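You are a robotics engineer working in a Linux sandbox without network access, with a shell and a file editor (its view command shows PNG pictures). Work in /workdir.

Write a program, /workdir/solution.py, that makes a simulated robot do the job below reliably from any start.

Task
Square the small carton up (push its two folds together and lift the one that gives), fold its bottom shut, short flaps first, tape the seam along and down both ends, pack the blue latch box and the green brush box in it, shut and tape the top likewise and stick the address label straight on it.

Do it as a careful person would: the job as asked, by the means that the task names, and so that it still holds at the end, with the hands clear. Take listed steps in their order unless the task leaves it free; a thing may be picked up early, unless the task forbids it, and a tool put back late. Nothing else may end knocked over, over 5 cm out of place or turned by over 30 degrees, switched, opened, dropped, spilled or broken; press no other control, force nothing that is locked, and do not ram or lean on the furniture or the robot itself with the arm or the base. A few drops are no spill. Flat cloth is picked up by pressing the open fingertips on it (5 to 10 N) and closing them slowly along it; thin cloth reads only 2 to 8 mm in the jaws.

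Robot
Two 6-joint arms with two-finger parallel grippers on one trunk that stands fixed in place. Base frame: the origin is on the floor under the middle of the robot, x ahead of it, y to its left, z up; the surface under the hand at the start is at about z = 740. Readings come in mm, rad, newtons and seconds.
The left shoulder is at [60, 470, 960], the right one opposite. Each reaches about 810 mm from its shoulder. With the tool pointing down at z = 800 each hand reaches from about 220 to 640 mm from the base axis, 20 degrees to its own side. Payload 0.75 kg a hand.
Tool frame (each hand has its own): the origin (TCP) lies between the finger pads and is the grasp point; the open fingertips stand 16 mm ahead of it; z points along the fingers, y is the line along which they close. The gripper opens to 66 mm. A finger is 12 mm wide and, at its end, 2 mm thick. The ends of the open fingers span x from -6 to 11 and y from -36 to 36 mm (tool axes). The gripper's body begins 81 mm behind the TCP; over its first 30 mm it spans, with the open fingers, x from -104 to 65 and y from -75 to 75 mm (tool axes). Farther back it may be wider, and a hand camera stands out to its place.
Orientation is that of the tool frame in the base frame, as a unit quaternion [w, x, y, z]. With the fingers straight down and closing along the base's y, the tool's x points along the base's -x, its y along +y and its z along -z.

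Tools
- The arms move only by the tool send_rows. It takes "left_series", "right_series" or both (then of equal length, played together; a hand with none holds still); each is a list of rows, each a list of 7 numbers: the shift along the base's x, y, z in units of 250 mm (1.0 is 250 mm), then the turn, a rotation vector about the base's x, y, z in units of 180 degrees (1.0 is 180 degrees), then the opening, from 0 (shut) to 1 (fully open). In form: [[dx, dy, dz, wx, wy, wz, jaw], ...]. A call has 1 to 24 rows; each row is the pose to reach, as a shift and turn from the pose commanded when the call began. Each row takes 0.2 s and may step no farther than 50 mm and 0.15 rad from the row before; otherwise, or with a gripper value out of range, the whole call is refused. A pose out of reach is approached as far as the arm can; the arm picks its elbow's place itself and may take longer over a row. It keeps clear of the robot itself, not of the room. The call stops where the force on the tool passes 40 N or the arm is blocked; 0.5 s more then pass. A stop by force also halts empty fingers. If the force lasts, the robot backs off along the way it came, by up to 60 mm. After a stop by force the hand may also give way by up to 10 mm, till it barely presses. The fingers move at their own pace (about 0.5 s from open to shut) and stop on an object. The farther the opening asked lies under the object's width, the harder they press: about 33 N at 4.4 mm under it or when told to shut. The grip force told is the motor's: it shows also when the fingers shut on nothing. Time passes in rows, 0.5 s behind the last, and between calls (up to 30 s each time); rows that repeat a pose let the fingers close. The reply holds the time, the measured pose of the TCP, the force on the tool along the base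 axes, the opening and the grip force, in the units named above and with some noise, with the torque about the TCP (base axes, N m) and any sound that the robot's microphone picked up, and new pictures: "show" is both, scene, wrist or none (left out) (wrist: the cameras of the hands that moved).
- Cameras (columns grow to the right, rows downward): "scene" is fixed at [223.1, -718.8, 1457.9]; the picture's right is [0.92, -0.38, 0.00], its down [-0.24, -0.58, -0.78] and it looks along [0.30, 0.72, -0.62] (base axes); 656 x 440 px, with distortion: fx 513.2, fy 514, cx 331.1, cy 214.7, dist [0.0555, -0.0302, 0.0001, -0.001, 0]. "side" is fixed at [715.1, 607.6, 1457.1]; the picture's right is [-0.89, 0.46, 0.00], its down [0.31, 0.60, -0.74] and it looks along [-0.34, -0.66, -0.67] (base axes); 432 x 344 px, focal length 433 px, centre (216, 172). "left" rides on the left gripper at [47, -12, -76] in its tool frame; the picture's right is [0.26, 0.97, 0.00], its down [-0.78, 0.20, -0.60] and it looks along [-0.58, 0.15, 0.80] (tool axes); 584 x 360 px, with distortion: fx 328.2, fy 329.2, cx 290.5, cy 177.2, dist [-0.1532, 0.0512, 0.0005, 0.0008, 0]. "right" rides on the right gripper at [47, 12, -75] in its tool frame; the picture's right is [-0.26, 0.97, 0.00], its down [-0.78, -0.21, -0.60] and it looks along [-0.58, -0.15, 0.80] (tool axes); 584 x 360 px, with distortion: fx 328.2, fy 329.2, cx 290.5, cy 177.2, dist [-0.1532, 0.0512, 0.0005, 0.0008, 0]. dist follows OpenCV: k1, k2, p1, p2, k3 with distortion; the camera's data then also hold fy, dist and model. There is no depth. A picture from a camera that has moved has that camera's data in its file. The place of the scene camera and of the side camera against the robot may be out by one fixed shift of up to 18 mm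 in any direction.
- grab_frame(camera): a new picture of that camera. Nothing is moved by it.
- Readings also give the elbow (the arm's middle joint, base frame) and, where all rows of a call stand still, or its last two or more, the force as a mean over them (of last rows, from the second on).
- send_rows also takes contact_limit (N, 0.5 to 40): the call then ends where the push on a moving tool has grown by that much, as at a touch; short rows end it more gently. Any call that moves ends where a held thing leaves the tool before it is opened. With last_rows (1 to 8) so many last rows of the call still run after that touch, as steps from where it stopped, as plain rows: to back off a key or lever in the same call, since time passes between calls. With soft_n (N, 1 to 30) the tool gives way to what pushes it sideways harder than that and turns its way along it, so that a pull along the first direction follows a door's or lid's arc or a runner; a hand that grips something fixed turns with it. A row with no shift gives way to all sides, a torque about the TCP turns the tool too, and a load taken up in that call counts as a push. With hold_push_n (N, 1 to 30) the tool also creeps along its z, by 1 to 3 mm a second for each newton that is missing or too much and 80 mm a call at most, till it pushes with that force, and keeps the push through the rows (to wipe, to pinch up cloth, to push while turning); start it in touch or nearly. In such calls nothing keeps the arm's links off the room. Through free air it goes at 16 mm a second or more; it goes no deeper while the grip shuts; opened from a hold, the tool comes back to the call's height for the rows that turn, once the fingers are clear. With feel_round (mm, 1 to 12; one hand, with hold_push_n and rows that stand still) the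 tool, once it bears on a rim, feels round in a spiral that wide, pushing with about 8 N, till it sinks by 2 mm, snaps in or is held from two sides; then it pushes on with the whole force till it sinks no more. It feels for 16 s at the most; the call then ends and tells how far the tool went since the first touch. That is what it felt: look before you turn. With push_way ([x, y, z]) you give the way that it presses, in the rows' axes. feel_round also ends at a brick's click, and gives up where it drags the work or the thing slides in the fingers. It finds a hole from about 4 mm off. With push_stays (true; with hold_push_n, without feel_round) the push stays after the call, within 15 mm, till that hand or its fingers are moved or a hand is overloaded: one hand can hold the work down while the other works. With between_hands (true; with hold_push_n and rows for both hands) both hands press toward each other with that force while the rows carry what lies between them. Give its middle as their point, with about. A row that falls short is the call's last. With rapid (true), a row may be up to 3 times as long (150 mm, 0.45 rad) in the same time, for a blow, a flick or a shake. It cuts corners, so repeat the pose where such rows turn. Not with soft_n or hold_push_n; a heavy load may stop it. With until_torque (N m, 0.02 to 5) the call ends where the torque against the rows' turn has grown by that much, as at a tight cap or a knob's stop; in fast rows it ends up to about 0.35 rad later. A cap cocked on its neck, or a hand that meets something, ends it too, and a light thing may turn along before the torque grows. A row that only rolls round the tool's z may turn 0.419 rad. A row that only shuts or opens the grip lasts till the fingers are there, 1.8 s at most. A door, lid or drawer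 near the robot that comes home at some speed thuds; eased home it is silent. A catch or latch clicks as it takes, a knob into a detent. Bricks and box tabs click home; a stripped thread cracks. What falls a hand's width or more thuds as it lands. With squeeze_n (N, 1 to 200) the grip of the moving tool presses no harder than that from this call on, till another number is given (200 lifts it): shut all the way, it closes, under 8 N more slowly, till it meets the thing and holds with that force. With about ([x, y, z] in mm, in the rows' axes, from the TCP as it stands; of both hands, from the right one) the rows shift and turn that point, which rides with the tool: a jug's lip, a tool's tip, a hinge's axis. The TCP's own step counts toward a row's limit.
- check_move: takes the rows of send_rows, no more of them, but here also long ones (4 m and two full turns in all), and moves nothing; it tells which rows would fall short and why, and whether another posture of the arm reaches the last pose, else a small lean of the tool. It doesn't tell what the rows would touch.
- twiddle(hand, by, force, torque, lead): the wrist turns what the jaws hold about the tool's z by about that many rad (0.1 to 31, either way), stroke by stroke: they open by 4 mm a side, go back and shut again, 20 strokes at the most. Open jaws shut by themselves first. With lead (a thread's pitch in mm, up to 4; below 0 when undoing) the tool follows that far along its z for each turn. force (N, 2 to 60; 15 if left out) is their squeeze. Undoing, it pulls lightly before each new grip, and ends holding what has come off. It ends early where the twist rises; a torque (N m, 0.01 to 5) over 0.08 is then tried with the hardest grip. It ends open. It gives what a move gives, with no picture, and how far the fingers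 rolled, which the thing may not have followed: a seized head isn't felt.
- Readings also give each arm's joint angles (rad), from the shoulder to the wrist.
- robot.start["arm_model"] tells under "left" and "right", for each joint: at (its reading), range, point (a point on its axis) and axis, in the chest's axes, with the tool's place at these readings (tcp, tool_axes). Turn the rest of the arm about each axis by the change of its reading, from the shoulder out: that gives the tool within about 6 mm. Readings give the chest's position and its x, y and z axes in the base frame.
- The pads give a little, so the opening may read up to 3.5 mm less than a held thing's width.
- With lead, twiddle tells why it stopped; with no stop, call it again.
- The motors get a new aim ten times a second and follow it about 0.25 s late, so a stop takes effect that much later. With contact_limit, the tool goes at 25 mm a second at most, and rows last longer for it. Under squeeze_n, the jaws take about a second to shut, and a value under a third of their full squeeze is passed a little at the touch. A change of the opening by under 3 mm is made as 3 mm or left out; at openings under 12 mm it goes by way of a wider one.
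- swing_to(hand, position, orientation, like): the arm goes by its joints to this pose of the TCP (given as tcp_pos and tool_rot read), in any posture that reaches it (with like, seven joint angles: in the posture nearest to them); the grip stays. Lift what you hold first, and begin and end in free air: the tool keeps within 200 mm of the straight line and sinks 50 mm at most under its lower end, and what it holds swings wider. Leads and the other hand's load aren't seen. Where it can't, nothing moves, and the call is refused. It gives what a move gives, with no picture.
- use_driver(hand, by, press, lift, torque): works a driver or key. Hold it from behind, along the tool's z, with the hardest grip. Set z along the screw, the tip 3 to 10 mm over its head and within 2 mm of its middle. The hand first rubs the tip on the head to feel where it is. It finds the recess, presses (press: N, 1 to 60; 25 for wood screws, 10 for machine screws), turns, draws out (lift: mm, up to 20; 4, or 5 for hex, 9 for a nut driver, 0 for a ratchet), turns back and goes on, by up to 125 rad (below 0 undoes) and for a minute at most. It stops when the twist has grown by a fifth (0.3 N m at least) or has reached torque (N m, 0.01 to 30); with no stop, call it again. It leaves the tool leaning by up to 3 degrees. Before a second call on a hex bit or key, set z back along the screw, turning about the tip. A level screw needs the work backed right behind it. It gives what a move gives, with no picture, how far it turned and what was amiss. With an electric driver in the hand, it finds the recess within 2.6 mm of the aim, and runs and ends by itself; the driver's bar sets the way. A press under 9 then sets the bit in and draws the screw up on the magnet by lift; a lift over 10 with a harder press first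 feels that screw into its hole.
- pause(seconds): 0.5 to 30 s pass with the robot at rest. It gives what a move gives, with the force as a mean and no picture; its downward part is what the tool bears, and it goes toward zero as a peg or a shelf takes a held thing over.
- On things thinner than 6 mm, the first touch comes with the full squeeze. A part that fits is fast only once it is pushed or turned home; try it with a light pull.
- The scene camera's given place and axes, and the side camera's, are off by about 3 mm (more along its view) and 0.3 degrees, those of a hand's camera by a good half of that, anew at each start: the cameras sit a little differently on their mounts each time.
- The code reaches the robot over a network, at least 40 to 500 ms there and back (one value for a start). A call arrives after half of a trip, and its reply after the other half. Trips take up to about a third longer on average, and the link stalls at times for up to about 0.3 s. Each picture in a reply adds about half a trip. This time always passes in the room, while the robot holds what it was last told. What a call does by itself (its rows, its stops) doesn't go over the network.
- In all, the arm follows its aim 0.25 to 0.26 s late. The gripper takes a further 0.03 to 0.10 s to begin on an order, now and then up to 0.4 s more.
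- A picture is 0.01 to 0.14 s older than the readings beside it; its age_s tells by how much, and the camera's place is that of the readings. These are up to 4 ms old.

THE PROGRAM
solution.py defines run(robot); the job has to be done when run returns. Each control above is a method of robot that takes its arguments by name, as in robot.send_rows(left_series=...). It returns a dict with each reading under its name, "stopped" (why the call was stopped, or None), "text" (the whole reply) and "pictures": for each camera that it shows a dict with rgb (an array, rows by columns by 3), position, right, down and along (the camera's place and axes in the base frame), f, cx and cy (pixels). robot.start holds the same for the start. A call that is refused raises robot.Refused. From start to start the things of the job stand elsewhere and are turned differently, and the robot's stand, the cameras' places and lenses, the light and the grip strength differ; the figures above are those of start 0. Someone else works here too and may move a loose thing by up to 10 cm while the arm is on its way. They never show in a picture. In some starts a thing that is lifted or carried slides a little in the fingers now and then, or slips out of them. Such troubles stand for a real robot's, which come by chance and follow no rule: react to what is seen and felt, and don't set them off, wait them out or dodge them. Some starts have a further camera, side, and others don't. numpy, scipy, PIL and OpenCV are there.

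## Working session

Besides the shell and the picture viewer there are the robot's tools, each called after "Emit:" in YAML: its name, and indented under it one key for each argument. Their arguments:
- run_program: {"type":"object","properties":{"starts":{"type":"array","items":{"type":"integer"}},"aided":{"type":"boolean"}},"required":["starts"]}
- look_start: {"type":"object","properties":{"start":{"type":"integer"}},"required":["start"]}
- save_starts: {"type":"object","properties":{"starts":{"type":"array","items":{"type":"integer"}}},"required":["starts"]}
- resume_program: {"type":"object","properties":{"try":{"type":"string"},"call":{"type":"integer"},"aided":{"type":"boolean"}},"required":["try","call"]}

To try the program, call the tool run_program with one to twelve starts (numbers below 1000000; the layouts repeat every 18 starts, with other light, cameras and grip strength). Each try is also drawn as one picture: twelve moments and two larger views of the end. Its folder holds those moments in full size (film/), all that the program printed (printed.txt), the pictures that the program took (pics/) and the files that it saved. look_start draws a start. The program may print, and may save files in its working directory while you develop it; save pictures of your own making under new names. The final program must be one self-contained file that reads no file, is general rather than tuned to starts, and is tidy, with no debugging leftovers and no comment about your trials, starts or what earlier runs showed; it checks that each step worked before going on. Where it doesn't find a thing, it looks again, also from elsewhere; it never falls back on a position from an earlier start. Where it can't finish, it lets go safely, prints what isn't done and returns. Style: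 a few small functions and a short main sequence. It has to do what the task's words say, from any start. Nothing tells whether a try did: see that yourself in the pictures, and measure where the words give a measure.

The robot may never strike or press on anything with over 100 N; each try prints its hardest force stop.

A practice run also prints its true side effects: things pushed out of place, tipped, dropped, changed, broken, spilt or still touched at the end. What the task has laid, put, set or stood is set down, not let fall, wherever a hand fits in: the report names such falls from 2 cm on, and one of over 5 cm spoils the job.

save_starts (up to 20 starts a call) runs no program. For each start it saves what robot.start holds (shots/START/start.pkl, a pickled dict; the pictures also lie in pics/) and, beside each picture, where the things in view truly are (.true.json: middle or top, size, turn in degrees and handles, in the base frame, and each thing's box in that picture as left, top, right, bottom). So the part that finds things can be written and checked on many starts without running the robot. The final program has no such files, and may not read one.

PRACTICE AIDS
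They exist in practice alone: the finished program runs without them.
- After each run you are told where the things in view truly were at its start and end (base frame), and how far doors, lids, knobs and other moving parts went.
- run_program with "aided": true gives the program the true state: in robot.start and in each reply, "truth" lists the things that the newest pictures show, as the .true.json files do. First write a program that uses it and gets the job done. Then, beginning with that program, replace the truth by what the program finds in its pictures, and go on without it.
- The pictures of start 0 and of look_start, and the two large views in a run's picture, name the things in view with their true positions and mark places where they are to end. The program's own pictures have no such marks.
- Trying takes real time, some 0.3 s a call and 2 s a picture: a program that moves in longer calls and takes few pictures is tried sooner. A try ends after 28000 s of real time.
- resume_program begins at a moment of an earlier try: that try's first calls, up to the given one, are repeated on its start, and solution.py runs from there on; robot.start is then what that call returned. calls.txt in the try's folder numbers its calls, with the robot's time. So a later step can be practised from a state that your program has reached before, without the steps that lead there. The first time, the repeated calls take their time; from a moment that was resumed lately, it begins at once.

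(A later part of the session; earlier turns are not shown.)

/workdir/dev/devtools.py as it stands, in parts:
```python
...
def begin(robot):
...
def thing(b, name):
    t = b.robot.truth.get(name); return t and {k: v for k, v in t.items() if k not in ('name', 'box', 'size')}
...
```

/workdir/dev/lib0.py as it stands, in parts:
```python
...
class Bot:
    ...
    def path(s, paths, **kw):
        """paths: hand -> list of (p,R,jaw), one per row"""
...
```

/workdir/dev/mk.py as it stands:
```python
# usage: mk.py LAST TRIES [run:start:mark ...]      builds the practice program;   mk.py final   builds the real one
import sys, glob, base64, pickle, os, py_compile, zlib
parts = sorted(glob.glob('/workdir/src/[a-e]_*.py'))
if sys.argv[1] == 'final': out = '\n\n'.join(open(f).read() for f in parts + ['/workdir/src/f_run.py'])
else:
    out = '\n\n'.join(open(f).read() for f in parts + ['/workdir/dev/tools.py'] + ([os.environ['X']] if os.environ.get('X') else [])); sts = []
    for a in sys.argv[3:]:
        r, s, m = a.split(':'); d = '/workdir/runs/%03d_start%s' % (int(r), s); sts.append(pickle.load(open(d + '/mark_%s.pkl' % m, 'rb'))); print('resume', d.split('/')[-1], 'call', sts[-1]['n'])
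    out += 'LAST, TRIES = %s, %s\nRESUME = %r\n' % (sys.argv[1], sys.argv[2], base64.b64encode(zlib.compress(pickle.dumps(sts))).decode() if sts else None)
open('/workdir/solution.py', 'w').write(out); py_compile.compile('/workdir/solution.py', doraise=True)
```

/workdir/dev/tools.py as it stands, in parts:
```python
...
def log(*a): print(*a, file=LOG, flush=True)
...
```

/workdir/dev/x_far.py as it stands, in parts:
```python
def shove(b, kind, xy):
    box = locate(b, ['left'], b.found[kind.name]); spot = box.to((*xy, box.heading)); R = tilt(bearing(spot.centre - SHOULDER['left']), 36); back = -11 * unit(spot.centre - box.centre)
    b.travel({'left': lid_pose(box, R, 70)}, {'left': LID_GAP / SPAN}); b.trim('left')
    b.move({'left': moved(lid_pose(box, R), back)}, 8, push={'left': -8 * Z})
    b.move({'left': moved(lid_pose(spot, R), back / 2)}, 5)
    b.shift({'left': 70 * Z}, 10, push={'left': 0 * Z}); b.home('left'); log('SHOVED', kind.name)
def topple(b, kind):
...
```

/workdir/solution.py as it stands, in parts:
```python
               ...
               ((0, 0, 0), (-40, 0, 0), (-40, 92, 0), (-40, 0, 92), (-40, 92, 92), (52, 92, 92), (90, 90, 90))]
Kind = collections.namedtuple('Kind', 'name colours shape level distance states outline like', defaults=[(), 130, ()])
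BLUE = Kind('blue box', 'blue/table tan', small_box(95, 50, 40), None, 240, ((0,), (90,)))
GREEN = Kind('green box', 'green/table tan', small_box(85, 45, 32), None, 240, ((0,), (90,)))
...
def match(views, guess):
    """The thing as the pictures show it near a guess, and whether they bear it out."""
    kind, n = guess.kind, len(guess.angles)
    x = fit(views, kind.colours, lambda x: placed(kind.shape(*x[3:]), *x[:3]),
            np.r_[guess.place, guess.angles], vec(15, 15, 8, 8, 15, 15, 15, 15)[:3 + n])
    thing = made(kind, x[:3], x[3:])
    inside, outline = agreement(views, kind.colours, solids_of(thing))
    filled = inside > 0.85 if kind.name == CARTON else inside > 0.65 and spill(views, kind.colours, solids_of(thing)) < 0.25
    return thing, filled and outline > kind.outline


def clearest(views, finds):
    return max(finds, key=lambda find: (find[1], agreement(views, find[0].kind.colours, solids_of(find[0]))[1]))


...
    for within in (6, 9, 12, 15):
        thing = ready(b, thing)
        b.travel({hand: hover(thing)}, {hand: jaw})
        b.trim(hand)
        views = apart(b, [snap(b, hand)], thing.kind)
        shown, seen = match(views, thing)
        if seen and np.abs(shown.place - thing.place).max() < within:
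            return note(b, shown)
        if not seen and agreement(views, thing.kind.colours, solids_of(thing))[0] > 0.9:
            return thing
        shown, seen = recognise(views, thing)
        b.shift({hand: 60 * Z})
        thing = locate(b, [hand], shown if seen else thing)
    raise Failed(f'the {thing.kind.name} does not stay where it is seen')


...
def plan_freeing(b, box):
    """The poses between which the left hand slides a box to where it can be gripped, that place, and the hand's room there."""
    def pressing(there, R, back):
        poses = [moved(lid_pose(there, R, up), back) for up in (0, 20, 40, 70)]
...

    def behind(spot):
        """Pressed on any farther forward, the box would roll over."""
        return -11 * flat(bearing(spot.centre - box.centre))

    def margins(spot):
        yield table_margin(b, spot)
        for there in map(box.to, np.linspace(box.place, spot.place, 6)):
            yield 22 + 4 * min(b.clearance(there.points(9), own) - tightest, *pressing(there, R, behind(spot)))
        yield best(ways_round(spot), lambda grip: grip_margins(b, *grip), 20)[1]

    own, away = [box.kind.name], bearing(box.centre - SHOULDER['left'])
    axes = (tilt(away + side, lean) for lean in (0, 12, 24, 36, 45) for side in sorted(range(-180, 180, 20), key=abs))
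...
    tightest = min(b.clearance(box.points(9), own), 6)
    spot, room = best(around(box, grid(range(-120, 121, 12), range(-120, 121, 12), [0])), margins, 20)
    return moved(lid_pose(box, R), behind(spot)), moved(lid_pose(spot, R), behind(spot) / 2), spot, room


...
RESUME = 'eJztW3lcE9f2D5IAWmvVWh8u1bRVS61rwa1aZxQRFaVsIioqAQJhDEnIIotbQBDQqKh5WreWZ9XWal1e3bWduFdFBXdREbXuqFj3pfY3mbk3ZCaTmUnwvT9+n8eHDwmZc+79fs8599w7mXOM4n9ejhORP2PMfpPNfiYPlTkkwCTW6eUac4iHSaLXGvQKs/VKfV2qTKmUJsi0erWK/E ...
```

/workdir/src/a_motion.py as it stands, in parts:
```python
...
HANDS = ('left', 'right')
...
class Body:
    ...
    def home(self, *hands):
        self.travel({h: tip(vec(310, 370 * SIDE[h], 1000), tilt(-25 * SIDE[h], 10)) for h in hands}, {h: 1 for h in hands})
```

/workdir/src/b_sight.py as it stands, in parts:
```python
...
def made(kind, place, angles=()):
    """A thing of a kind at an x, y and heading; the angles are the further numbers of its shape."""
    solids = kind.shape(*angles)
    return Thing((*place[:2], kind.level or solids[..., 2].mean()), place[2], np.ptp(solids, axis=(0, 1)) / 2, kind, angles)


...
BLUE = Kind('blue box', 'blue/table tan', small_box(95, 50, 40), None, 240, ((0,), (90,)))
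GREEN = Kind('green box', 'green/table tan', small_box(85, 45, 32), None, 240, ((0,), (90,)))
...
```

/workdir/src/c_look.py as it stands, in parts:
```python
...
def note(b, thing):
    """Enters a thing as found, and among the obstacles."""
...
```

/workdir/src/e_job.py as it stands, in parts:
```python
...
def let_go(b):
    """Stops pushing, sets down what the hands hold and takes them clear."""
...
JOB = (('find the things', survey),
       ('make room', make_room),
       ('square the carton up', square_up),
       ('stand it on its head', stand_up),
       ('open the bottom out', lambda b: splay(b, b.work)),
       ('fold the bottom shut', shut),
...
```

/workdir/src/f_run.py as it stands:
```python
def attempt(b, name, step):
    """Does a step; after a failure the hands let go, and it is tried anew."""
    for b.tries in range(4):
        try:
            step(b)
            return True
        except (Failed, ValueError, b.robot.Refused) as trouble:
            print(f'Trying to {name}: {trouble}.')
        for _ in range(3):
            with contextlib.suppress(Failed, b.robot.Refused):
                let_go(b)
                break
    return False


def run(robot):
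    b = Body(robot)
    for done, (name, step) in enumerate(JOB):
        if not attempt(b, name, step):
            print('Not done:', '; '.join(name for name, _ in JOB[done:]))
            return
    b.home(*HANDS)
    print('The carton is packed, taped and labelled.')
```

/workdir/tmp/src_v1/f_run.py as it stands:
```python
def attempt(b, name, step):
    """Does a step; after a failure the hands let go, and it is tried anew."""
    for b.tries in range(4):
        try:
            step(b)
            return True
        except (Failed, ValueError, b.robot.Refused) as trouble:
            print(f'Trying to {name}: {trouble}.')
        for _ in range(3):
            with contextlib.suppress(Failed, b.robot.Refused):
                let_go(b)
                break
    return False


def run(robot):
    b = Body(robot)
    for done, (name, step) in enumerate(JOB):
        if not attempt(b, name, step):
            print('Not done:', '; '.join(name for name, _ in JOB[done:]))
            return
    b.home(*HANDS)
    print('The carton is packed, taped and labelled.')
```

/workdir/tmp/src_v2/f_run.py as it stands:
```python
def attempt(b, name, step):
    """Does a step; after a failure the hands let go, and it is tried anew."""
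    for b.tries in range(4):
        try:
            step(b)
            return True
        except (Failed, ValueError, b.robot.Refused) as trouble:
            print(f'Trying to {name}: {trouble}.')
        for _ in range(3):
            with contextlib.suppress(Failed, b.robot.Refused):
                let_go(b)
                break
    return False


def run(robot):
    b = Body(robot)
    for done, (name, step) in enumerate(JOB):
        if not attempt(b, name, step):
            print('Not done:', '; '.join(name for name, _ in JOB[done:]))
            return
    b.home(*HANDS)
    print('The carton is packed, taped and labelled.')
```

Emit:
resume_program:
  try: "067_start225"
  call: 321
  aided: true

```text
start 225: the program ran to its end; ended at 848 s after 4 calls; force stops 0; side effects: none; picture: runs/072_start225/film.png
truly, at the start (base frame, mm): small carton middle [545.0, -159.0, 742.0], turned -91.0 degrees; blue latch box middle [340.0, -35.0, 760.0], turned -87.0 degrees; small carton inside top [500.0, -158.0, 818.0], turned -91.0 degrees; green brush box middle [430.0, 59.0, 756.0], turned 145.0 degrees; address label middle [579.0, 115.0, 815.0], turned -65.0 degrees; small carton back bottom flap middle [453.0, -307.0, 751.0], turned to 0.0 degrees (shut 90.0, open 0.0); small carton front bottom flap middle [456.0, -157.0, 742.0], turned to 0.0 degrees (shut 90.0, open 0.0); small carton left bottom flap middle [461.0, -122.0, 748.0], turned to 0.0 degrees (shut 90.0, open 0.0); label feeder middle [603.0, 126.0, 777.0], turned -65.0 degrees; small carton right bottom flap middle [456.0, -342.0, 744.0], turned to -0.0 degrees (shut 90.0, open 0.0); small carton back wall middle [542.0, -308.0, 751.0], turned to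 178.0 degrees (shut 90.0, open 0.0); small carton left wall middle [546.0, -123.0, 748.0], turned to 2.0 degrees (shut 90.0, open 0.0); small carton right wall middle [541.0, -344.0, 744.0], turned to 2.0 degrees (shut 90.0, open 0.0); small carton back top flap middle [631.0, -310.0, 751.0], turned to 0.0 degrees (shut 90.0, open 0.0); small carton left top flap middle [631.0, -125.0, 748.0], turned to 0.0 degrees (shut 90.0, open 0.0); small carton front top flap middle [634.0, -160.0, 742.0], turned to 0.0 degrees (shut 90.0, open 0.0)
truly, at the end (base frame, mm): small carton middle [307.0, -90.0, 792.0], turned 135.0 degrees; blue latch box middle [337.0, 214.0, 760.0], turned -90.0 degrees; small carton inside top [362.0, -36.0, 748.0], turned 135.0 degrees; green brush box middle [469.0, 198.0, 756.0], turned 149.0 degrees; address label middle [579.0, 115.0, 815.0], turned -65.0 degrees; small carton right top flap middle [281.0, 45.0, 877.0], turned to -0.0 degrees (shut 90.0, open 0.0); small carton right wall middle [281.0, 45.0, 792.0], turned to 88.0 degrees (shut 90.0, open 0.0); small carton back top flap middle [428.0, 38.0, 874.0], turned to -35.1 degrees (shut 90.0, open 0.0); small carton right bottom flap middle [309.0, 19.0, 746.0], turned to 90.0 degrees (shut 90.0, open 0.0); small carton back wall middle [412.0, 22.0, 792.0], turned to 92.0 degrees (shut 90.0, open 0.0); small carton back bottom flap middle [385.0, -5.0, 742.0], turned to 90.0 degrees (shut 90.0, open 0.0); small carton front bottom flap middle [334.0, -63.0, 742.0], turned to 90.3 degrees (shut 90.0, open 0.0); small carton front top flap middle [292.0, -106.0, 874.0], turned to -35.8 degrees (shut 90.0, open 0.0); label feeder middle [603.0, 126.0, 777.0], turned -65.0 degrees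; small carton left top flap middle [439.0, -113.0, 877.0], turned to 0.0 degrees (shut 90.0, open 0.0); small carton left bottom flap middle [411.0, -87.0, 746.0], turned to 90.0 degrees (shut 90.0, open 0.0)
truly, parts that move: small carton back bottom flap turns from 90 (shut) to 0 (open) degrees: 0 at the start, 0 to 90 on the way, 90 at the end; small carton front bottom flap turns from 90 (shut) to 0 (open) degrees: 0 at the start, 0 to 90.3 on the way, 90.3 at the end; small carton left bottom flap turns from 90 (shut) to 0 (open) degrees: 0 at the start, 0 to 90 on the way, 90 at the end; small carton right bottom flap turns from 90 (shut) to 0 (open) degrees: -0 at the start, -0 to 90 on the way, 90 at the end; small carton back wall turns from 90 (shut) to 0 (open) degrees: 178 at the start, 92 to 178 on the way, 92 at the end; small carton left wall turns from 90 (shut) to 0 (open) degrees: 2 at the start, 2 to 88 on the way, 88 at the end; small carton right wall turns from 90 (shut) to 0 (open) degrees: 2 at the start, 2 to 88 on the way, 88 at the end; small carton back top flap turns from 90 (shut) to 0 (open) degrees: 0 at the start, -35.1 to 0 on the way, -35.1 at the end
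```

```bash
cd /workdir; set -- $(ls -d runs/07*_start225 | tail -2); cut -c1-150 $1/log.txt | sed -E 's/ w[0-9]+ b\[.*//' | grep -v "set_box\|let_go\|shove" | head -70; echo; cut -c1-150 $2/log.txt | sed -E 's/ w[0-9]+ b\[.*//' | grep -E "TOPPLE|SEE (blue|green)|STEP|take_box|FAIL" | head -60
```

```text
#53 149s t approach:856 L(443 80 824) e(1 0 -5) F(2 -1 -2) g66
Traceback (most recent call last):
  File "solution.py", line 2171, in run
    try: JOB[i][1](b); break
         ~~~~~~~~~^^^
  File "solution.py", line 1446, in make_room
    park(b, *take_box(b, kind))
             ~~~~~~~~^^^^^^^^^
  File "solution.py", line 1405, in take_box
    box, lean = reach_box(b, kind)
                ~~~~~~~~~^^^^^^^^^
  File "solution.py", line 1395, in reach_box
    box = approach(b, 'left', b.found[kind.name], hover, ready=free_box)
  File "solution.py", line 858, in approach
    views = apart(b, [snap(b, hand)], thing.kind)
                      ~~~~^^^^^^^^^
  File "solution.py", line 764, in snap
    return View(b.arm[hand], b.robot.grab_frame(camera=hand)['pictures'][hand])
  File "solution.py", line 587, in __init__
    arm.tints = arm.tints + np.histogram2d(*tint[lit].T, 100, [(-1, 1)] * 2)[0]
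                ^^^^^^^^^
AttributeError: 'Arm' object has no attribute 'tints'


    box, lean = take_box(b, kind)
  File "solution.py", line 1405, in take_box
```

```bash
cd /workdir; cat >> dev/x_far.py <<'E'

def run(robot):
    global RESUME
    sts = pickle.loads(zlib.decompress(base64.b64decode(RESUME))); RESUME = base64.b64encode(zlib.compress(pickle.dumps([sts[int(robot.start['time_s'] > 400)]])))
    b, first = begin(robot); b.tries = 0
    for a in b.arm.values(): a.tints = 0
    for k in (BLUE, GREEN): note(b, made(k, b.found[k.name].place))
    try:
        if first == 1: shove(b, GREEN, (505, 8)); shove(b, BLUE, (325, -125)); last = 1
        else: topple(b, GREEN); topple(b, BLUE); last = 12
        for name, step in JOB[first:last + 1]:
            log('STEP', name)
            for b.tries in range(4):
                try: step(b); break
                except Failed as e: log('FAILED', name, e); print('FAILED', name, e); let_go(b)
        b.home(*HANDS)
    except Exception: log(traceback.format_exc()); print(traceback.format_exc())
E
X=dev/x_far.py python3 dev/mk.py 15 4 67:225:1 67:225:10
```

```text
resume 067_start225 call 52
resume 067_start225 call 321
```

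Emit:
resume_program:
  try: "067_start225"
  call: 52
  aided: true

```text
start 225: the program ran to its end; ended at 389 s after 99 calls; force stops 0; side effects: none; picture: runs/073_start225/film.png
truly, at the start (base frame, mm): small carton middle [545.0, -159.0, 742.0], turned -91.0 degrees; blue latch box middle [340.0, -35.0, 760.0], turned -87.0 degrees; small carton inside top [500.0, -158.0, 818.0], turned -91.0 degrees; green brush box middle [430.0, 59.0, 756.0], turned 145.0 degrees; address label middle [579.0, 115.0, 815.0], turned -65.0 degrees; small carton back bottom flap middle [453.0, -307.0, 751.0], turned to 0.0 degrees (shut 90.0, open 0.0); small carton front bottom flap middle [456.0, -157.0, 742.0], turned to 0.0 degrees (shut 90.0, open 0.0); small carton left bottom flap middle [461.0, -122.0, 748.0], turned to 0.0 degrees (shut 90.0, open 0.0); label feeder middle [603.0, 126.0, 777.0], turned -65.0 degrees; small carton right bottom flap middle [456.0, -342.0, 744.0], turned to -0.0 degrees (shut 90.0, open 0.0); small carton back wall middle [542.0, -308.0, 751.0], turned to 178.0 degrees (shut 90.0, open 0.0); small carton left wall middle [546.0, -123.0, 748.0], turned to 2.0 degrees (shut 90.0, open 0.0); small carton right wall middle [541.0, -344.0, 744.0], turned to 2.0 degrees (shut 90.0, open 0.0); small carton back top flap middle [631.0, -310.0, 751.0], turned to 0.0 degrees (shut 90.0, open 0.0); small carton left top flap middle [631.0, -125.0, 748.0], turned to 0.0 degrees (shut 90.0, open 0.0); small carton front top flap middle [634.0, -160.0, 742.0], turned to 0.0 degrees (shut 90.0, open 0.0)
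truly, at the end (base frame, mm): small carton middle [545.0, -160.0, 742.0], turned -91.0 degrees; blue latch box middle [340.0, 214.0, 760.0], turned -91.0 degrees; small carton inside top [501.0, -159.0, 818.0], turned -91.0 degrees; green brush box middle [469.0, 182.0, 756.0], turned 179.0 degrees; address label middle [579.0, 115.0, 815.0], turned -65.0 degrees; small carton back bottom flap middle [453.0, -308.0, 751.0], turned to 0.0 degrees (shut 90.0, open 0.0); small carton right bottom flap middle [456.0, -343.0, 744.0], turned to -0.0 degrees (shut 90.0, open 0.0); small carton back wall middle [542.0, -310.0, 751.0], turned to 178.0 degrees (shut 90.0, open 0.0); small carton right wall middle [541.0, -345.0, 744.0], turned to 2.0 degrees (shut 90.0, open 0.0); yellow tape gun middle [498.0, -548.0, 769.0], turned -8.0 degrees; small carton front bottom flap middle [457.0, -158.0, 742.0], turned to 0.0 degrees (shut 90.0, open 0.0); small carton left bottom flap middle [461.0, -123.0, 748.0], turned to 0.0 degrees (shut 90.0, open 0.0); small carton right top flap middle [626.0, -347.0, 744.0], turned to -0.0 degrees (shut 90.0, open 0.0); small carton back top flap middle [631.0, -312.0, 751.0], turned to 0.0 degrees (shut 90.0, open 0.0); small carton left wall middle [546.0, -125.0, 748.0], turned to 2.0 degrees (shut 90.0, open 0.0)
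truly, parts that move: small carton back bottom flap turns from 90 (shut) to 0 (open) degrees: 0 at the start, 0 to 0 on the way, 0 at the end; small carton front bottom flap turns from 90 (shut) to 0 (open) degrees: 0 at the start, 0 to 0 on the way, 0 at the end; small carton left bottom flap turns from 90 (shut) to 0 (open) degrees: 0 at the start, 0 to 0 on the way, 0 at the end; small carton right bottom flap turns from 90 (shut) to 0 (open) degrees: -0 at the start, -0 to -0 on the way, -0 at the end; small carton back wall turns from 90 (shut) to 0 (open) degrees: 178 at the start, 178 to 178 on the way, 178 at the end; small carton left wall turns from 90 (shut) to 0 (open) degrees: 2 at the start, 2 to 2 on the way, 2 at the end; small carton right wall turns from 90 (shut) to 0 (open) degrees: 2 at the start, 2 to 2 on the way, 2 at the end; small carton back top flap turns from 90 (shut) to 0 (open) degrees: 0 at the start, 0 to 0 on the way, 0 at the end
```

Emit:
resume_program:
  try: "067_start225"
  call: 321
  aided: true

```text
start 225: the program ran to its end; ended at 1197 s after 143 calls; force stops 0; side effects: none; picture: runs/074_start225/film.png
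truly, at the start (base frame, mm): small carton middle [545.0, -159.0, 742.0], turned -91.0 degrees; blue latch box middle [340.0, -35.0, 760.0], turned -87.0 degrees; small carton inside top [500.0, -158.0, 818.0], turned -91.0 degrees; green brush box middle [430.0, 59.0, 756.0], turned 145.0 degrees; address label middle [579.0, 115.0, 815.0], turned -65.0 degrees; small carton back bottom flap middle [453.0, -307.0, 751.0], turned to 0.0 degrees (shut 90.0, open 0.0); small carton front bottom flap middle [456.0, -157.0, 742.0], turned to 0.0 degrees (shut 90.0, open 0.0); small carton left bottom flap middle [461.0, -122.0, 748.0], turned to 0.0 degrees (shut 90.0, open 0.0); label feeder middle [603.0, 126.0, 777.0], turned -65.0 degrees; small carton right bottom flap middle [456.0, -342.0, 744.0], turned to -0.0 degrees (shut 90.0, open 0.0); small carton back wall middle [542.0, -308.0, 751.0], turned to 178.0 degrees (shut 90.0, open 0.0); small carton left wall middle [546.0, -123.0, 748.0], turned to 2.0 degrees (shut 90.0, open 0.0); small carton right wall middle [541.0, -344.0, 744.0], turned to 2.0 degrees (shut 90.0, open 0.0); small carton back top flap middle [631.0, -310.0, 751.0], turned to 0.0 degrees (shut 90.0, open 0.0); small carton left top flap middle [631.0, -125.0, 748.0], turned to 0.0 degrees (shut 90.0, open 0.0); small carton front top flap middle [634.0, -160.0, 742.0], turned to 0.0 degrees (shut 90.0, open 0.0)
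truly, at the end (base frame, mm): small carton middle [336.0, -155.0, 792.0], turned 133.0 degrees; blue latch box middle [410.0, -72.0, 767.0], turned -137.0 degrees; small carton inside top [392.0, -103.0, 748.0], turned 133.0 degrees; green brush box middle [359.0, -117.0, 762.0], turned -137.0 degrees; address label middle [579.0, 115.0, 815.0], turned -65.0 degrees; small carton front top flap middle [357.0, -136.0, 868.0], turned to 49.1 degrees (shut 90.0, open 0.0); small carton left top flap middle [440.0, -156.0, 836.0], turned to 94.4 degrees (shut 90.0, open 0.0); small carton left wall middle [467.0, -183.0, 792.0], turned to 88.0 degrees (shut 90.0, open 0.0); small carton back top flap middle [424.0, -66.0, 868.0], turned to 48.9 degrees (shut 90.0, open 0.0); small carton front bottom flap middle [364.0, -129.0, 742.0], turned to 90.0 degrees (shut 90.0, open 0.0); small carton left bottom flap middle [440.0, -156.0, 745.0], turned to 89.7 degrees (shut 90.0, open 0.0); small carton right top flap middle [341.0, -46.0, 837.0], turned to 93.6 degrees (shut 90.0, open 0.0); yellow tape gun middle [503.0, -549.0, 769.0], turned -8.0 degrees; small carton right wall middle [314.0, -19.0, 792.0], turned to 88.0 degrees (shut 90.0, open 0.0); small carton back wall middle [445.0, -47.0, 792.0], turned to 92.0 degrees (shut 90.0, open 0.0); small carton back bottom flap middle [417.0, -73.0, 742.0], turned to 90.0 degrees (shut 90.0, open 0.0)
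truly, parts that move: small carton back bottom flap turns from 90 (shut) to 0 (open) degrees: 0 at the start, 0 to 90 on the way, 90 at the end; small carton front bottom flap turns from 90 (shut) to 0 (open) degrees: 0 at the start, 0 to 90.3 on the way, 90 at the end; small carton left bottom flap turns from 90 (shut) to 0 (open) degrees: 0 at the start, 0 to 90 on the way, 89.7 at the end; small carton right bottom flap turns from 90 (shut) to 0 (open) degrees: -0 at the start, -0 to 90 on the way, 89.7 at the end; small carton back wall turns from 90 (shut) to 0 (open) degrees: 178 at the start, 92 to 178 on the way, 92 at the end; small carton left wall turns from 90 (shut) to 0 (open) degrees: 2 at the start, 2 to 88 on the way, 88 at the end; small carton right wall turns from 90 (shut) to 0 (open) degrees: 2 at the start, 2 to 88 on the way, 88 at the end; small carton back top flap turns from 90 (shut) to 0 (open) degrees: 0 at the start, -35.1 to 90.4 on the way, 48.9 at the end
```

```bash
cd /workdir; set -- $(ls -d runs/07*_start225 | tail -2); cut -c1-150 $1/log.txt | sed -E 's/ w[0-9]+ b\[.*//' | grep -v "set_box\|let_go\|shove" | head -60; echo; cut -c1-150 $2/log.txt | sed -E 's/ w[0-9]+ b\[.*//' | grep -E "TOPPLE|SEE (blue|green)|STEP|g take_box|FAIL|centre_box" | head -50
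```

```text
#54 148s t look:781 L(427 61 889) e(-1 1 -3) F(-1 0 -1) g66
   SEE green box guess (428 60 56) -> [428.7  59.9  55.6]  True 0.93 252 ('true', [430.0, 59.0, 756.0], 145.0, 0)
SHOVED green box
#64 178s t look:781 L(339 -32 894) e(0 2 -2) F(-2 5 -2) g66
   SEE blue box guess (339 -35 184) -> [338.8 -34.8 183.9]  True 0.96 280 ('true', [340.0, -35.0, 760.0], -87.0, 0)
SHOVED blue box
STEP make room
#75 213s t approach:856 L(443 81 821) e(0 0 -8) F(8 -6 -1) g66
   SEE green box guess (429 60 56) -> [428.7  59.9  55.6]  False -0.99 0 ('true', [509.0, 2.0, 756.0], 146.0, 0)
   SEE green box guess (429 60 56) -> [428.7  59.9  55.6]  False -0.99 0 ('true', [509.0, 2.0, 756.0], 146.0, 0)
   SEE green box guess (509 0 63) -> [507.9   2.8  56.7] [0.] True 0.94 175 ('true', [509.0, 2.0, 756.0], 146.0, 0)
   SEE green box guess (509 10 78) -> [504.    6.1  58.6] [90.] False 0.96 126 ('true', [509.0, 2.0, 756.0], 146.0, 0)
#80 219s m approach:865 L(443 81 890) e(0 1 1) F(-5 5 -4) g66
#82 226s t look:781 L(507 2 893) e(-1 -1 1) F(0 0 -1) g66
   SEE green box guess (508 3 57) -> [507.6   3.1  56.5] [0.] True 0.96 252 ('true', [509.0, 2.0, 756.0], 146.0, 0)
#85 236s t free_box:1379 L(525 -6 844) e(0 0 -3) F(-3 3 -2) g13
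#88 242s m free_box:1381 L(524 -4 774) e(-2 2 -2) F(-7 8 5) g13
#89 246s m free_box:1382 L(450 9 774) e(2 2 -2) F(1 2 5) g13
#90 249s m free_box:1383 L(449 6 849) e(1 -1 2) F(5 -6 0) g13
#91 254s t look:781 L(435 16 889) e(0 1 -3) F(5 -4 0) g66
   SEE green box guess (436 15 56) -> [437.9  13.3  55.9] [0.] True 0.95 259 ('true', [439.0, 12.0, 756.0], 145.0, 0)
#94 263s t approach:856 L(453 34 827) e(1 0 -2) F(4 -4 -1) g66
   SEE green box guess (438 13 56) -> [438.2  14.2  56.3] [0.] True 0.96 210 ('true', [439.0, 12.0, 756.0], 145.0, 0)
#99 269s m take_box:1406 L(438 13 791) e(0 -1 -2) F(9 -9 -1) g66
#103 275s m take_box:1409 L(438 15 758) e(-1 1 0) F(-3 3 -1) g66
#104 277s g take_box:1411 L(438 14 759) e(0 0 1) F(2 -2 0) g43
#105 279s m take_box:1414 L(439 13 821) e(1 -1 3) F(-1 1 0) g43
#115 305s t approach:856 L(313 -37 827) e(0 0 -2) F(-1 2 -1) g66
   SEE blue box guess (339 -35 184) -> [338.8 -34.8 183.9]  False -0.99 0 ('true', [334.0, -129.0, 760.0], -86.0, 0)
   SEE blue box guess (339 -35 184) -> [338.8 -34.8 183.9]  False -0.99 0 ('true', [334.0, -129.0, 760.0], -86.0, 0)
   SEE blue box guess (339 -125 161) -> [ 336.6 -128.5  182. ] [0.] False 0.96 70 ('true', [334.0, -129.0, 760.0], -86.0, 0)
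   SEE blue box guess (339 -125 154) -> [ 339.2 -123.9  159.5] [90.] False 0.87 14 ('true', [334.0, -129.0, 760.0], -86.0, 0)
#119 311s m approach:865 L(312 -35 888) e(-2 2 -1) F(-2 4 -2) g66
#120 314s t look:781 L(338 -34 894) e(-2 0 -2) F(-3 4 -3) g66
   SEE blue box guess (339 -35 184) -> [338.8 -34.8 183.9]  False -0.98 0 ('true', [334.0, -129.0, 760.0], -86.0, 0)
   SEE blue box guess (369 -125 191) -> [ 349.9 -127.   184.5] [0.] False 0.63 91 ('true', [334.0, -129.0, 760.0], -86.0, 0)
   SEE blue box guess (329 -125 184) -> [ 331.8 -123.5  184.5] [90.] True 0.95 154 ('true', [334.0, -129.0, 760.0], -86.0, 0)
#123 323s t free_box:1379 L(334 -143 861) e(-1 0 -5) F(4 -9 0) g13
#125 328s m free_box:1381 L(333 -138 784) e(-2 5 -12) F(2 -4 4) g13
#126 332s m free_box:1382 L(331 -73 784) e(-4 4 -12) F(-2 3 2) g13
#127 334s m free_box:1383 L(335 -77 863) e(0 1 -4) F(2 -2 -1) g13
#129 340s t look:781 L(333 -62 898) e(1 0 -3) F(5 -8 1) g64
   SEE blue box guess (332 -63 184) -> [333.7 -69.6 182. ] [90.] False 0.89 84 ('true', [335.0, -70.0, 760.0], -82.0, 0)
   SEE blue box guess (332 -73 192) -> [334.1 -69.6 188.3] [0.] True 0.97 287 ('true', [335.0, -70.0, 760.0], -82.0, 0)
   SEE blue box guess (332 -73 184) -> [334.8 -64.6 188.6] [90.] False 0.87 126 ('true', [335.0, -70.0, 760.0], -82.0, 0)
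#131 346s t approach:856 L(295 -76 819) e(0 0 -3) F(-2 3 -1) g64
   SEE blue box guess (334 -70 188) -> [332.3 -70.5 188.2] [0.] True 0.96 259 ('true', [335.0, -70.0, 760.0], -82.0, 0)
#136 352s m take_box:1406 L(333 -71 791) e(0 0 -2) F(3 -10 0) g64
#139 357s m take_box:1409 L(332 -70 760) e(0 0 2) F(-2 7 0) g64
#140 358s g take_box:1411 L(332 -71 760) e(0 0 2) F(2 -4 0) g48
#141 360s m take_box:1414 L(331 -69 812) e(-2 1 -6) F(5 -14 -1) g48
#150 387s t make_room:1447 L(310 369 1000) e(-1 -1 0) F(2 0 -1) g64
#151 389s t run:2221 L(309 369 1000) e(-1 -1 0) F(0 0 -1) g64 R(310 -370 999) e(0 0 -1) F(-1 0 0) g66

   SEE green box guess (468 200 60) -> [467.9 200.   59.5]  True 0.96 252 ('true', [469.0, 198.0, 756.0], 149.0, 0)
TOPPLE green box
   SEE green box guess (468 200 60) -> [467.9 200.   59.5]  False -0.98 0 ('true', [425.0, 226.0, 756.0], 150.0, 0)
   SEE green box guess (418 230 52) -> [422.9 227.5  59.9] [0.] True 0.95 231 ('true', [425.0, 226.0, 756.0], 150.0, 0)
   SEE green box guess (428 230 60) -> [428.9 225.3  60.9] [90.] True 0.87 182 ('true', [425.0, 226.0, 756.0], 150.0, 0)
TOPPLE green box
   SEE green box guess (423 228 60) -> [422.9 227.5  59.9] [0.] False -0.98 0 ('true', [472.0, 198.0, 756.0], 150.0, 0)
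   SEE green box guess (473 198 60) -> [471.5 199.8  60.8] [0.] True 0.93 266 ('true', [472.0, 198.0, 756.0], 150.0, 0)
   SEE green box guess (473 198 52) -> [469.1 199.7  54.1] [90.] False 0.91 112 ('true', [472.0, 198.0, 756.0], 150.0, 0)
TOPPLE green box
   SEE blue box guess (333 215 180) -> [335.3 215.  180.2]  True 0.97 245 ('true', [337.0, 214.0, 760.0], -90.0, 0)
TOPPLE blue box
   SEE blue box guess (335 215 180) -> [329.9 214.9 180.8]  False -0.81 7 ('true', [336.0, 265.0, 760.0], -91.0, 0)
   SEE blue box guess (335 265 180) -> [333.8 264.9 179.3] [0.] True 0.96 280 ('true', [336.0, 265.0, 760.0], -91.0, 0)
   SEE blue box guess (335 265 180) -> [335.1 260.1 180.2] [90.] True 0.88 210 ('true', [336.0, 265.0, 760.0], -91.0, 0)
TOPPLE blue box
   SEE blue box guess (334 265 179) -> [334.4 264.9 179.3] [0.] False -0.72 7 ('true', [338.0, 220.0, 760.0], -88.0, 0)
   SEE blue box guess (334 215 179) -> [335.4 218.9 182.2] [0.] True 0.93 259 ('true', [338.0, 220.0, 760.0], -88.0, 0)
   SEE blue box guess (334 215 179) -> [337.  220.5 177.5] [90.] True 0.96 140 ('true', [338.0, 220.0, 760.0], -88.0, 0)
TOPPLE blue box
STEP pack the blue box
   SEE blue box guess (335 219 182) -> [332.  218.7 182.5] [0.] False -0.59 0 ('true', [337.0, 267.0, 760.0], -89.0, 0)
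   SEE blue box guess (335 219 182) -> [332.  218.7 182.5] [0.] False -0.59 0 ('true', [337.0, 267.0, 760.0], -89.0, 0)
   SEE blue box guess (335 269 182) -> [334.5 266.9 181.5] [0.] True 0.96 273 ('true', [337.0, 267.0, 760.0], -89.0, 0)
   SEE blue box guess (325 259 182) -> [330.4 262.5 179.2] [90.] True 0.88 154 ('true', [337.0, 267.0, 760.0], -89.0, 0)
   SEE blue box guess (335 267 182) -> [334.5 267.1 181.3] [0.] True 0.97 287 ('true', [337.0, 267.0, 760.0], -89.0, 0)
   SEE blue box guess (335 267 181) -> [334.7 267.  180.9] [0.] True 0.99 252 ('true', [337.0, 267.0, 760.0], -89.0, 0)
#388 1015s g take_box:1411 L(335 267 759) e(0 0 1) F(-1 1 0) g48
   SEE blue box guess (383 -9 135) -> [380.4 -13.7 134. ]  True 0.97 245 ('true', [381.0, -13.0, 767.0], -137.0, 0)
STEP pack the green box
   SEE green box guess (471 200 61) -> [473.1 199.   61.1] [0.] True 0.96 231 ('true', [475.0, 196.0, 756.0], 150.0, 0)
#412 1066s g take_box:1411 L(474 199 758) e(1 0 0) F(2 -1 2) g43
   SEE green box guess (334 -58 135) -> [336.4 -58.8 135.3]  True 0.93 266 ('true', [337.0, -58.0, 762.0], -135.0, 3)
STEP fold the top shut
```

```bash
cd /workdir; cat > tmp/e8.py <<'E'
import sys; sys.path.insert(0,'/workdir/dev'); from ed import *
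sub(C, """    return thing, filled and outline > kind.outline
""", """    find = thing, filled and outline > kind.outline
    if kind.states == BOX_ROLLS and thing.angles.sum() > 45:    # a box that lies flat looks much like one on its side
        return clearest(views, [match(views, made(kind, thing.place)), find])
    return find
""")
sub(B, "None, 240, ((0,), (90,)))", "None, 240, BOX_ROLLS)", 2)
sub(B, "Kind = collections", "BOX_ROLLS = (0,), (90,)\nKind = collections")
sub(D, '''    """The poses between which the left hand slides a box to where it can be gripped, that place, and the hand's room there."""''',
       '''    """The poses between which the left hand slides a box to a better place, that place, and the hand's room there."""''')
sub(C, '''    """Gets a thing ready, brings a hand to its pose over it and makes sure that it still lies there; if not, it follows."""''',
       '''    """Gets a thing ready, brings a hand over it and makes sure that it still lies there; if not, the hand follows."""''')
E
python3 tmp/e8.py; python3 dev/mk.py final; cp solution.py tmp/final_v3.py; diff tmp/final_v2.py solution.py | grep '^>' | cut -c1-150; OMP_NUM_THREADS=1 python3 tmp/off2.py a 2>&1 | cut -c1-110
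```

```text
>         self.hand, self.offset, self.jaw, self.tints, self.casts = hand, np.zeros(6), 1., 0, []
> def small_box(length, width, height):
>     def shape(roll=0):
>         across, up = (height, width) if roll > 45 else (width, height)
>         return plain(length, across, TABLE, TABLE + up)()
>     return shape
> 
> 
>     solids = kind.shape(*angles)
>     return Thing((*place[:2], kind.level or solids[..., 2].mean()), place[2], np.ptp(solids, axis=(0, 1)) / 2, kind, angles)
> BOX_ROLLS = (0,), (90,)
> BLUE = Kind('blue box', 'blue/table tan', small_box(95, 50, 40), None, 240, BOX_ROLLS)
> GREEN = Kind('green box', 'green/table tan', small_box(85, 45, 32), None, 240, BOX_ROLLS)
>         lit = self.free & (self.rgb[..., 1] > 55)
>         arm.tints = arm.tints + np.histogram2d(*tint[lit].T, 100, [(-1, 1)] * 2)[0]
>         table = lit & (np.linalg.norm(tint - table_tint(arm.tints), axis=2) < 0.1)
> def table_tint(counts):
>     """About how a camera shows the table: its colour cast puts table and carton where its pictures have most pixels."""
>     density, casts = np.sqrt(cv2.GaussianBlur(counts, (0, 0), 1.5)), grid(range(-15, 33), range(-30, 20)) / 100
>     score = sum(map_coordinates(density, (casts + COLOURS[name] + 0.99).T * 50, order=1) for name in ('table', 'tan'))
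>     return casts[score.argmax()] + COLOURS['table']
> 
> 
>     find = thing, filled and outline > kind.outline
>     if kind.states == BOX_ROLLS and thing.angles.sum() > 45:    # a box that lies flat looks much like one on its side
>         return clearest(views, [match(views, made(kind, thing.place)), find])
>     return find
> def approach(b, hand, thing, hover, jaw=1, ready=lambda b, thing: thing):
>     """Gets a thing ready, brings a hand over it and makes sure that it still lies there; if not, the hand follows."""
>         thing = ready(b, thing)
> def lid_pose(box, R, up=0.):
>     """The lowest edge of the left fingertips, with the tool's axes at R, on the middle of a box's top."""
>     return tip(box.at(0, 0, box.half[2] + up), R, vec(np.interp(R[2, 0], (-0.1, 0.1), (11, -6)), 0, TIP))
>     box = made(kind, (*carton.at(2, SEATS[kind])[:2], carton.heading))
>     return Thing(box.at(0, 0, 2 * BOARD), box.heading, box.half, kind), -12 * np.sign(SEATS[kind])
>     return (min(b.room('left', pose, SPAN, [box.kind.name]), ease('left', pose) - 4) for pose in poses)
>     """The poses between which the left hand slides a box to a better place, that place, and the hand's room there."""
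>     def pressing(there, R, back):
>         poses = [moved(lid_pose(there, R, up), back) for up in (0, 20, 40, 70)]
>         return (min(b.room('left', pose, LID_GAP, own), ease('left', pose) - 4) for pose in poses)
> 
>     def behind(spot):
>         """Pressed on any farther forward, the box would roll over."""
>         return -11 * flat(bearing(spot.centre - box.centre))
>         for there in map(box.to, np.linspace(box.place, spot.place, 6)):
>             yield 22 + 4 * min(b.clearance(there.points(9), own) - tightest, *pressing(there, R, behind(spot)))
>         yield best(ways_round(spot), lambda grip: grip_margins(b, *grip), 20)[1]
> 
>     own, away = [box.kind.name], bearing(box.centre - SHOULDER['left'])
>     axes = (tilt(away + side, lean) for lean in (0, 12, 24, 36, 45) for side in sorted(range(-180, 180, 20), key=abs))
>     R, _ = best(axes, lambda R: pressing(box, R, 11 * flat(away)), 12)
>     spot, room = best(around(box, grid(range(-120, 121, 12), range(-120, 121, 12), [0])), margins, 20)
>     return moved(lid_pose(box, R), behind(spot)), moved(lid_pose(spot, R), behind(spot) / 2), spot, room
> def free_box(b, box):
>     """Slides a box that is hemmed in or too far off under the left fingertips; gives it as it then lies."""
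>     for _ in range(3):
>         room = min(grip_margins(b, *plan_grip(b, box)))
>         if room > 4 + 3 * b.tries:
>             break
>         start, end, spot, gained = plan_freeing(b, box)
>         if gained < room + 5:
>             break
>         b.travel({'left': moved(start, 70 * Z)}, {'left': LID_GAP / SPAN})
>         b.trim('left')
>         b.move({'left': start}, 8, push={'left': -8 * Z})
>         b.move({'left': end}, 5)
>         b.shift({'left': 70 * Z}, 10, push={'left': 0 * Z})
>         box = locate(b, ['left'], spot)
>     return box
>     box = approach(b, 'left', b.found[kind.name], hover, ready=free_box)
>     check(b.left.miss[2] < 10, f'a fingertip has landed on something at the {kind.name}')
>     check(2 * min(box.half) - 6 < b.grip('left', 0) < 2 * max(box.half[1:]) + 3, f'the {kind.name} is not in the fingers')
>     check(arm.gap > 2 * min(spot.half) - 6 and arm.miss[2] < 20, f'the {spot.kind.name} has not got to its place')
>     inside = kind._replace(colours=colour + ' table white/tan orange', shape=lambda *roll: kind.shape(*roll) + 2 * BOARD * Z)
>     box, seen = recognise(views, made(inside, spot.place, b.found[kind.name].angles))
399 [287.07 198.96  89.46] [0.] [42.5 22.5 16. ] 756.0 True (np.float32(0.9337983), np.int64(231))
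416 [317.87 170.23  74.37] [90.] [42.5 16.  22.5] 762.5 True (np.float32(0.9350597), np.int64(259))
418 [320.48 166.78  69.15] [] [42.5 22.5 16. ] 756.0 True (np.float32(0.70145816), np.int64(217))
423 [317.22 168.86  74.51] [90.] [42.5 16.  22.5] 762.5 True (np.float32(0.940365), np.int64(301))
429 [317.85 168.34  74.31] [90.] [42.5 16.  22.5] 762.5 True (np.float32(0.94696367), np.int64(238))
431 [318.58 167.32  73.45] [90.] [42.5 16.  22.5] 762.5 True (np.float32(0.8548422), np.int64(364))
433 [319.08 168.38  75.07] [90.] [42.5 16.  22.5] 762.5 True (np.float32(0.8920216), np.int64(315))
445 [366.39 228.53  18.73] [] [42.5 22.5 16. ] 756.0 False (np.float32(-0.3204063), np.int64(28))
450 [317.85 168.27  74.27] [90.] [42.5 16.  22.5] 762.5 True (np.float32(0.94131964), np.int64(238))
452 [318.37 167.26  73.52] [90.] [42.5 16.  22.5] 762.5 True (np.float32(0.85674816), np.int64(371))
454 [319.26 168.81  74.54] [90.] [42.5 16.  22.5] 762.5 True (np.float32(0.8929426), np.int64(308))
375 [465.18 202.19  29.98] [0.] True
locate label [561.26 135.94  -4.22]
```

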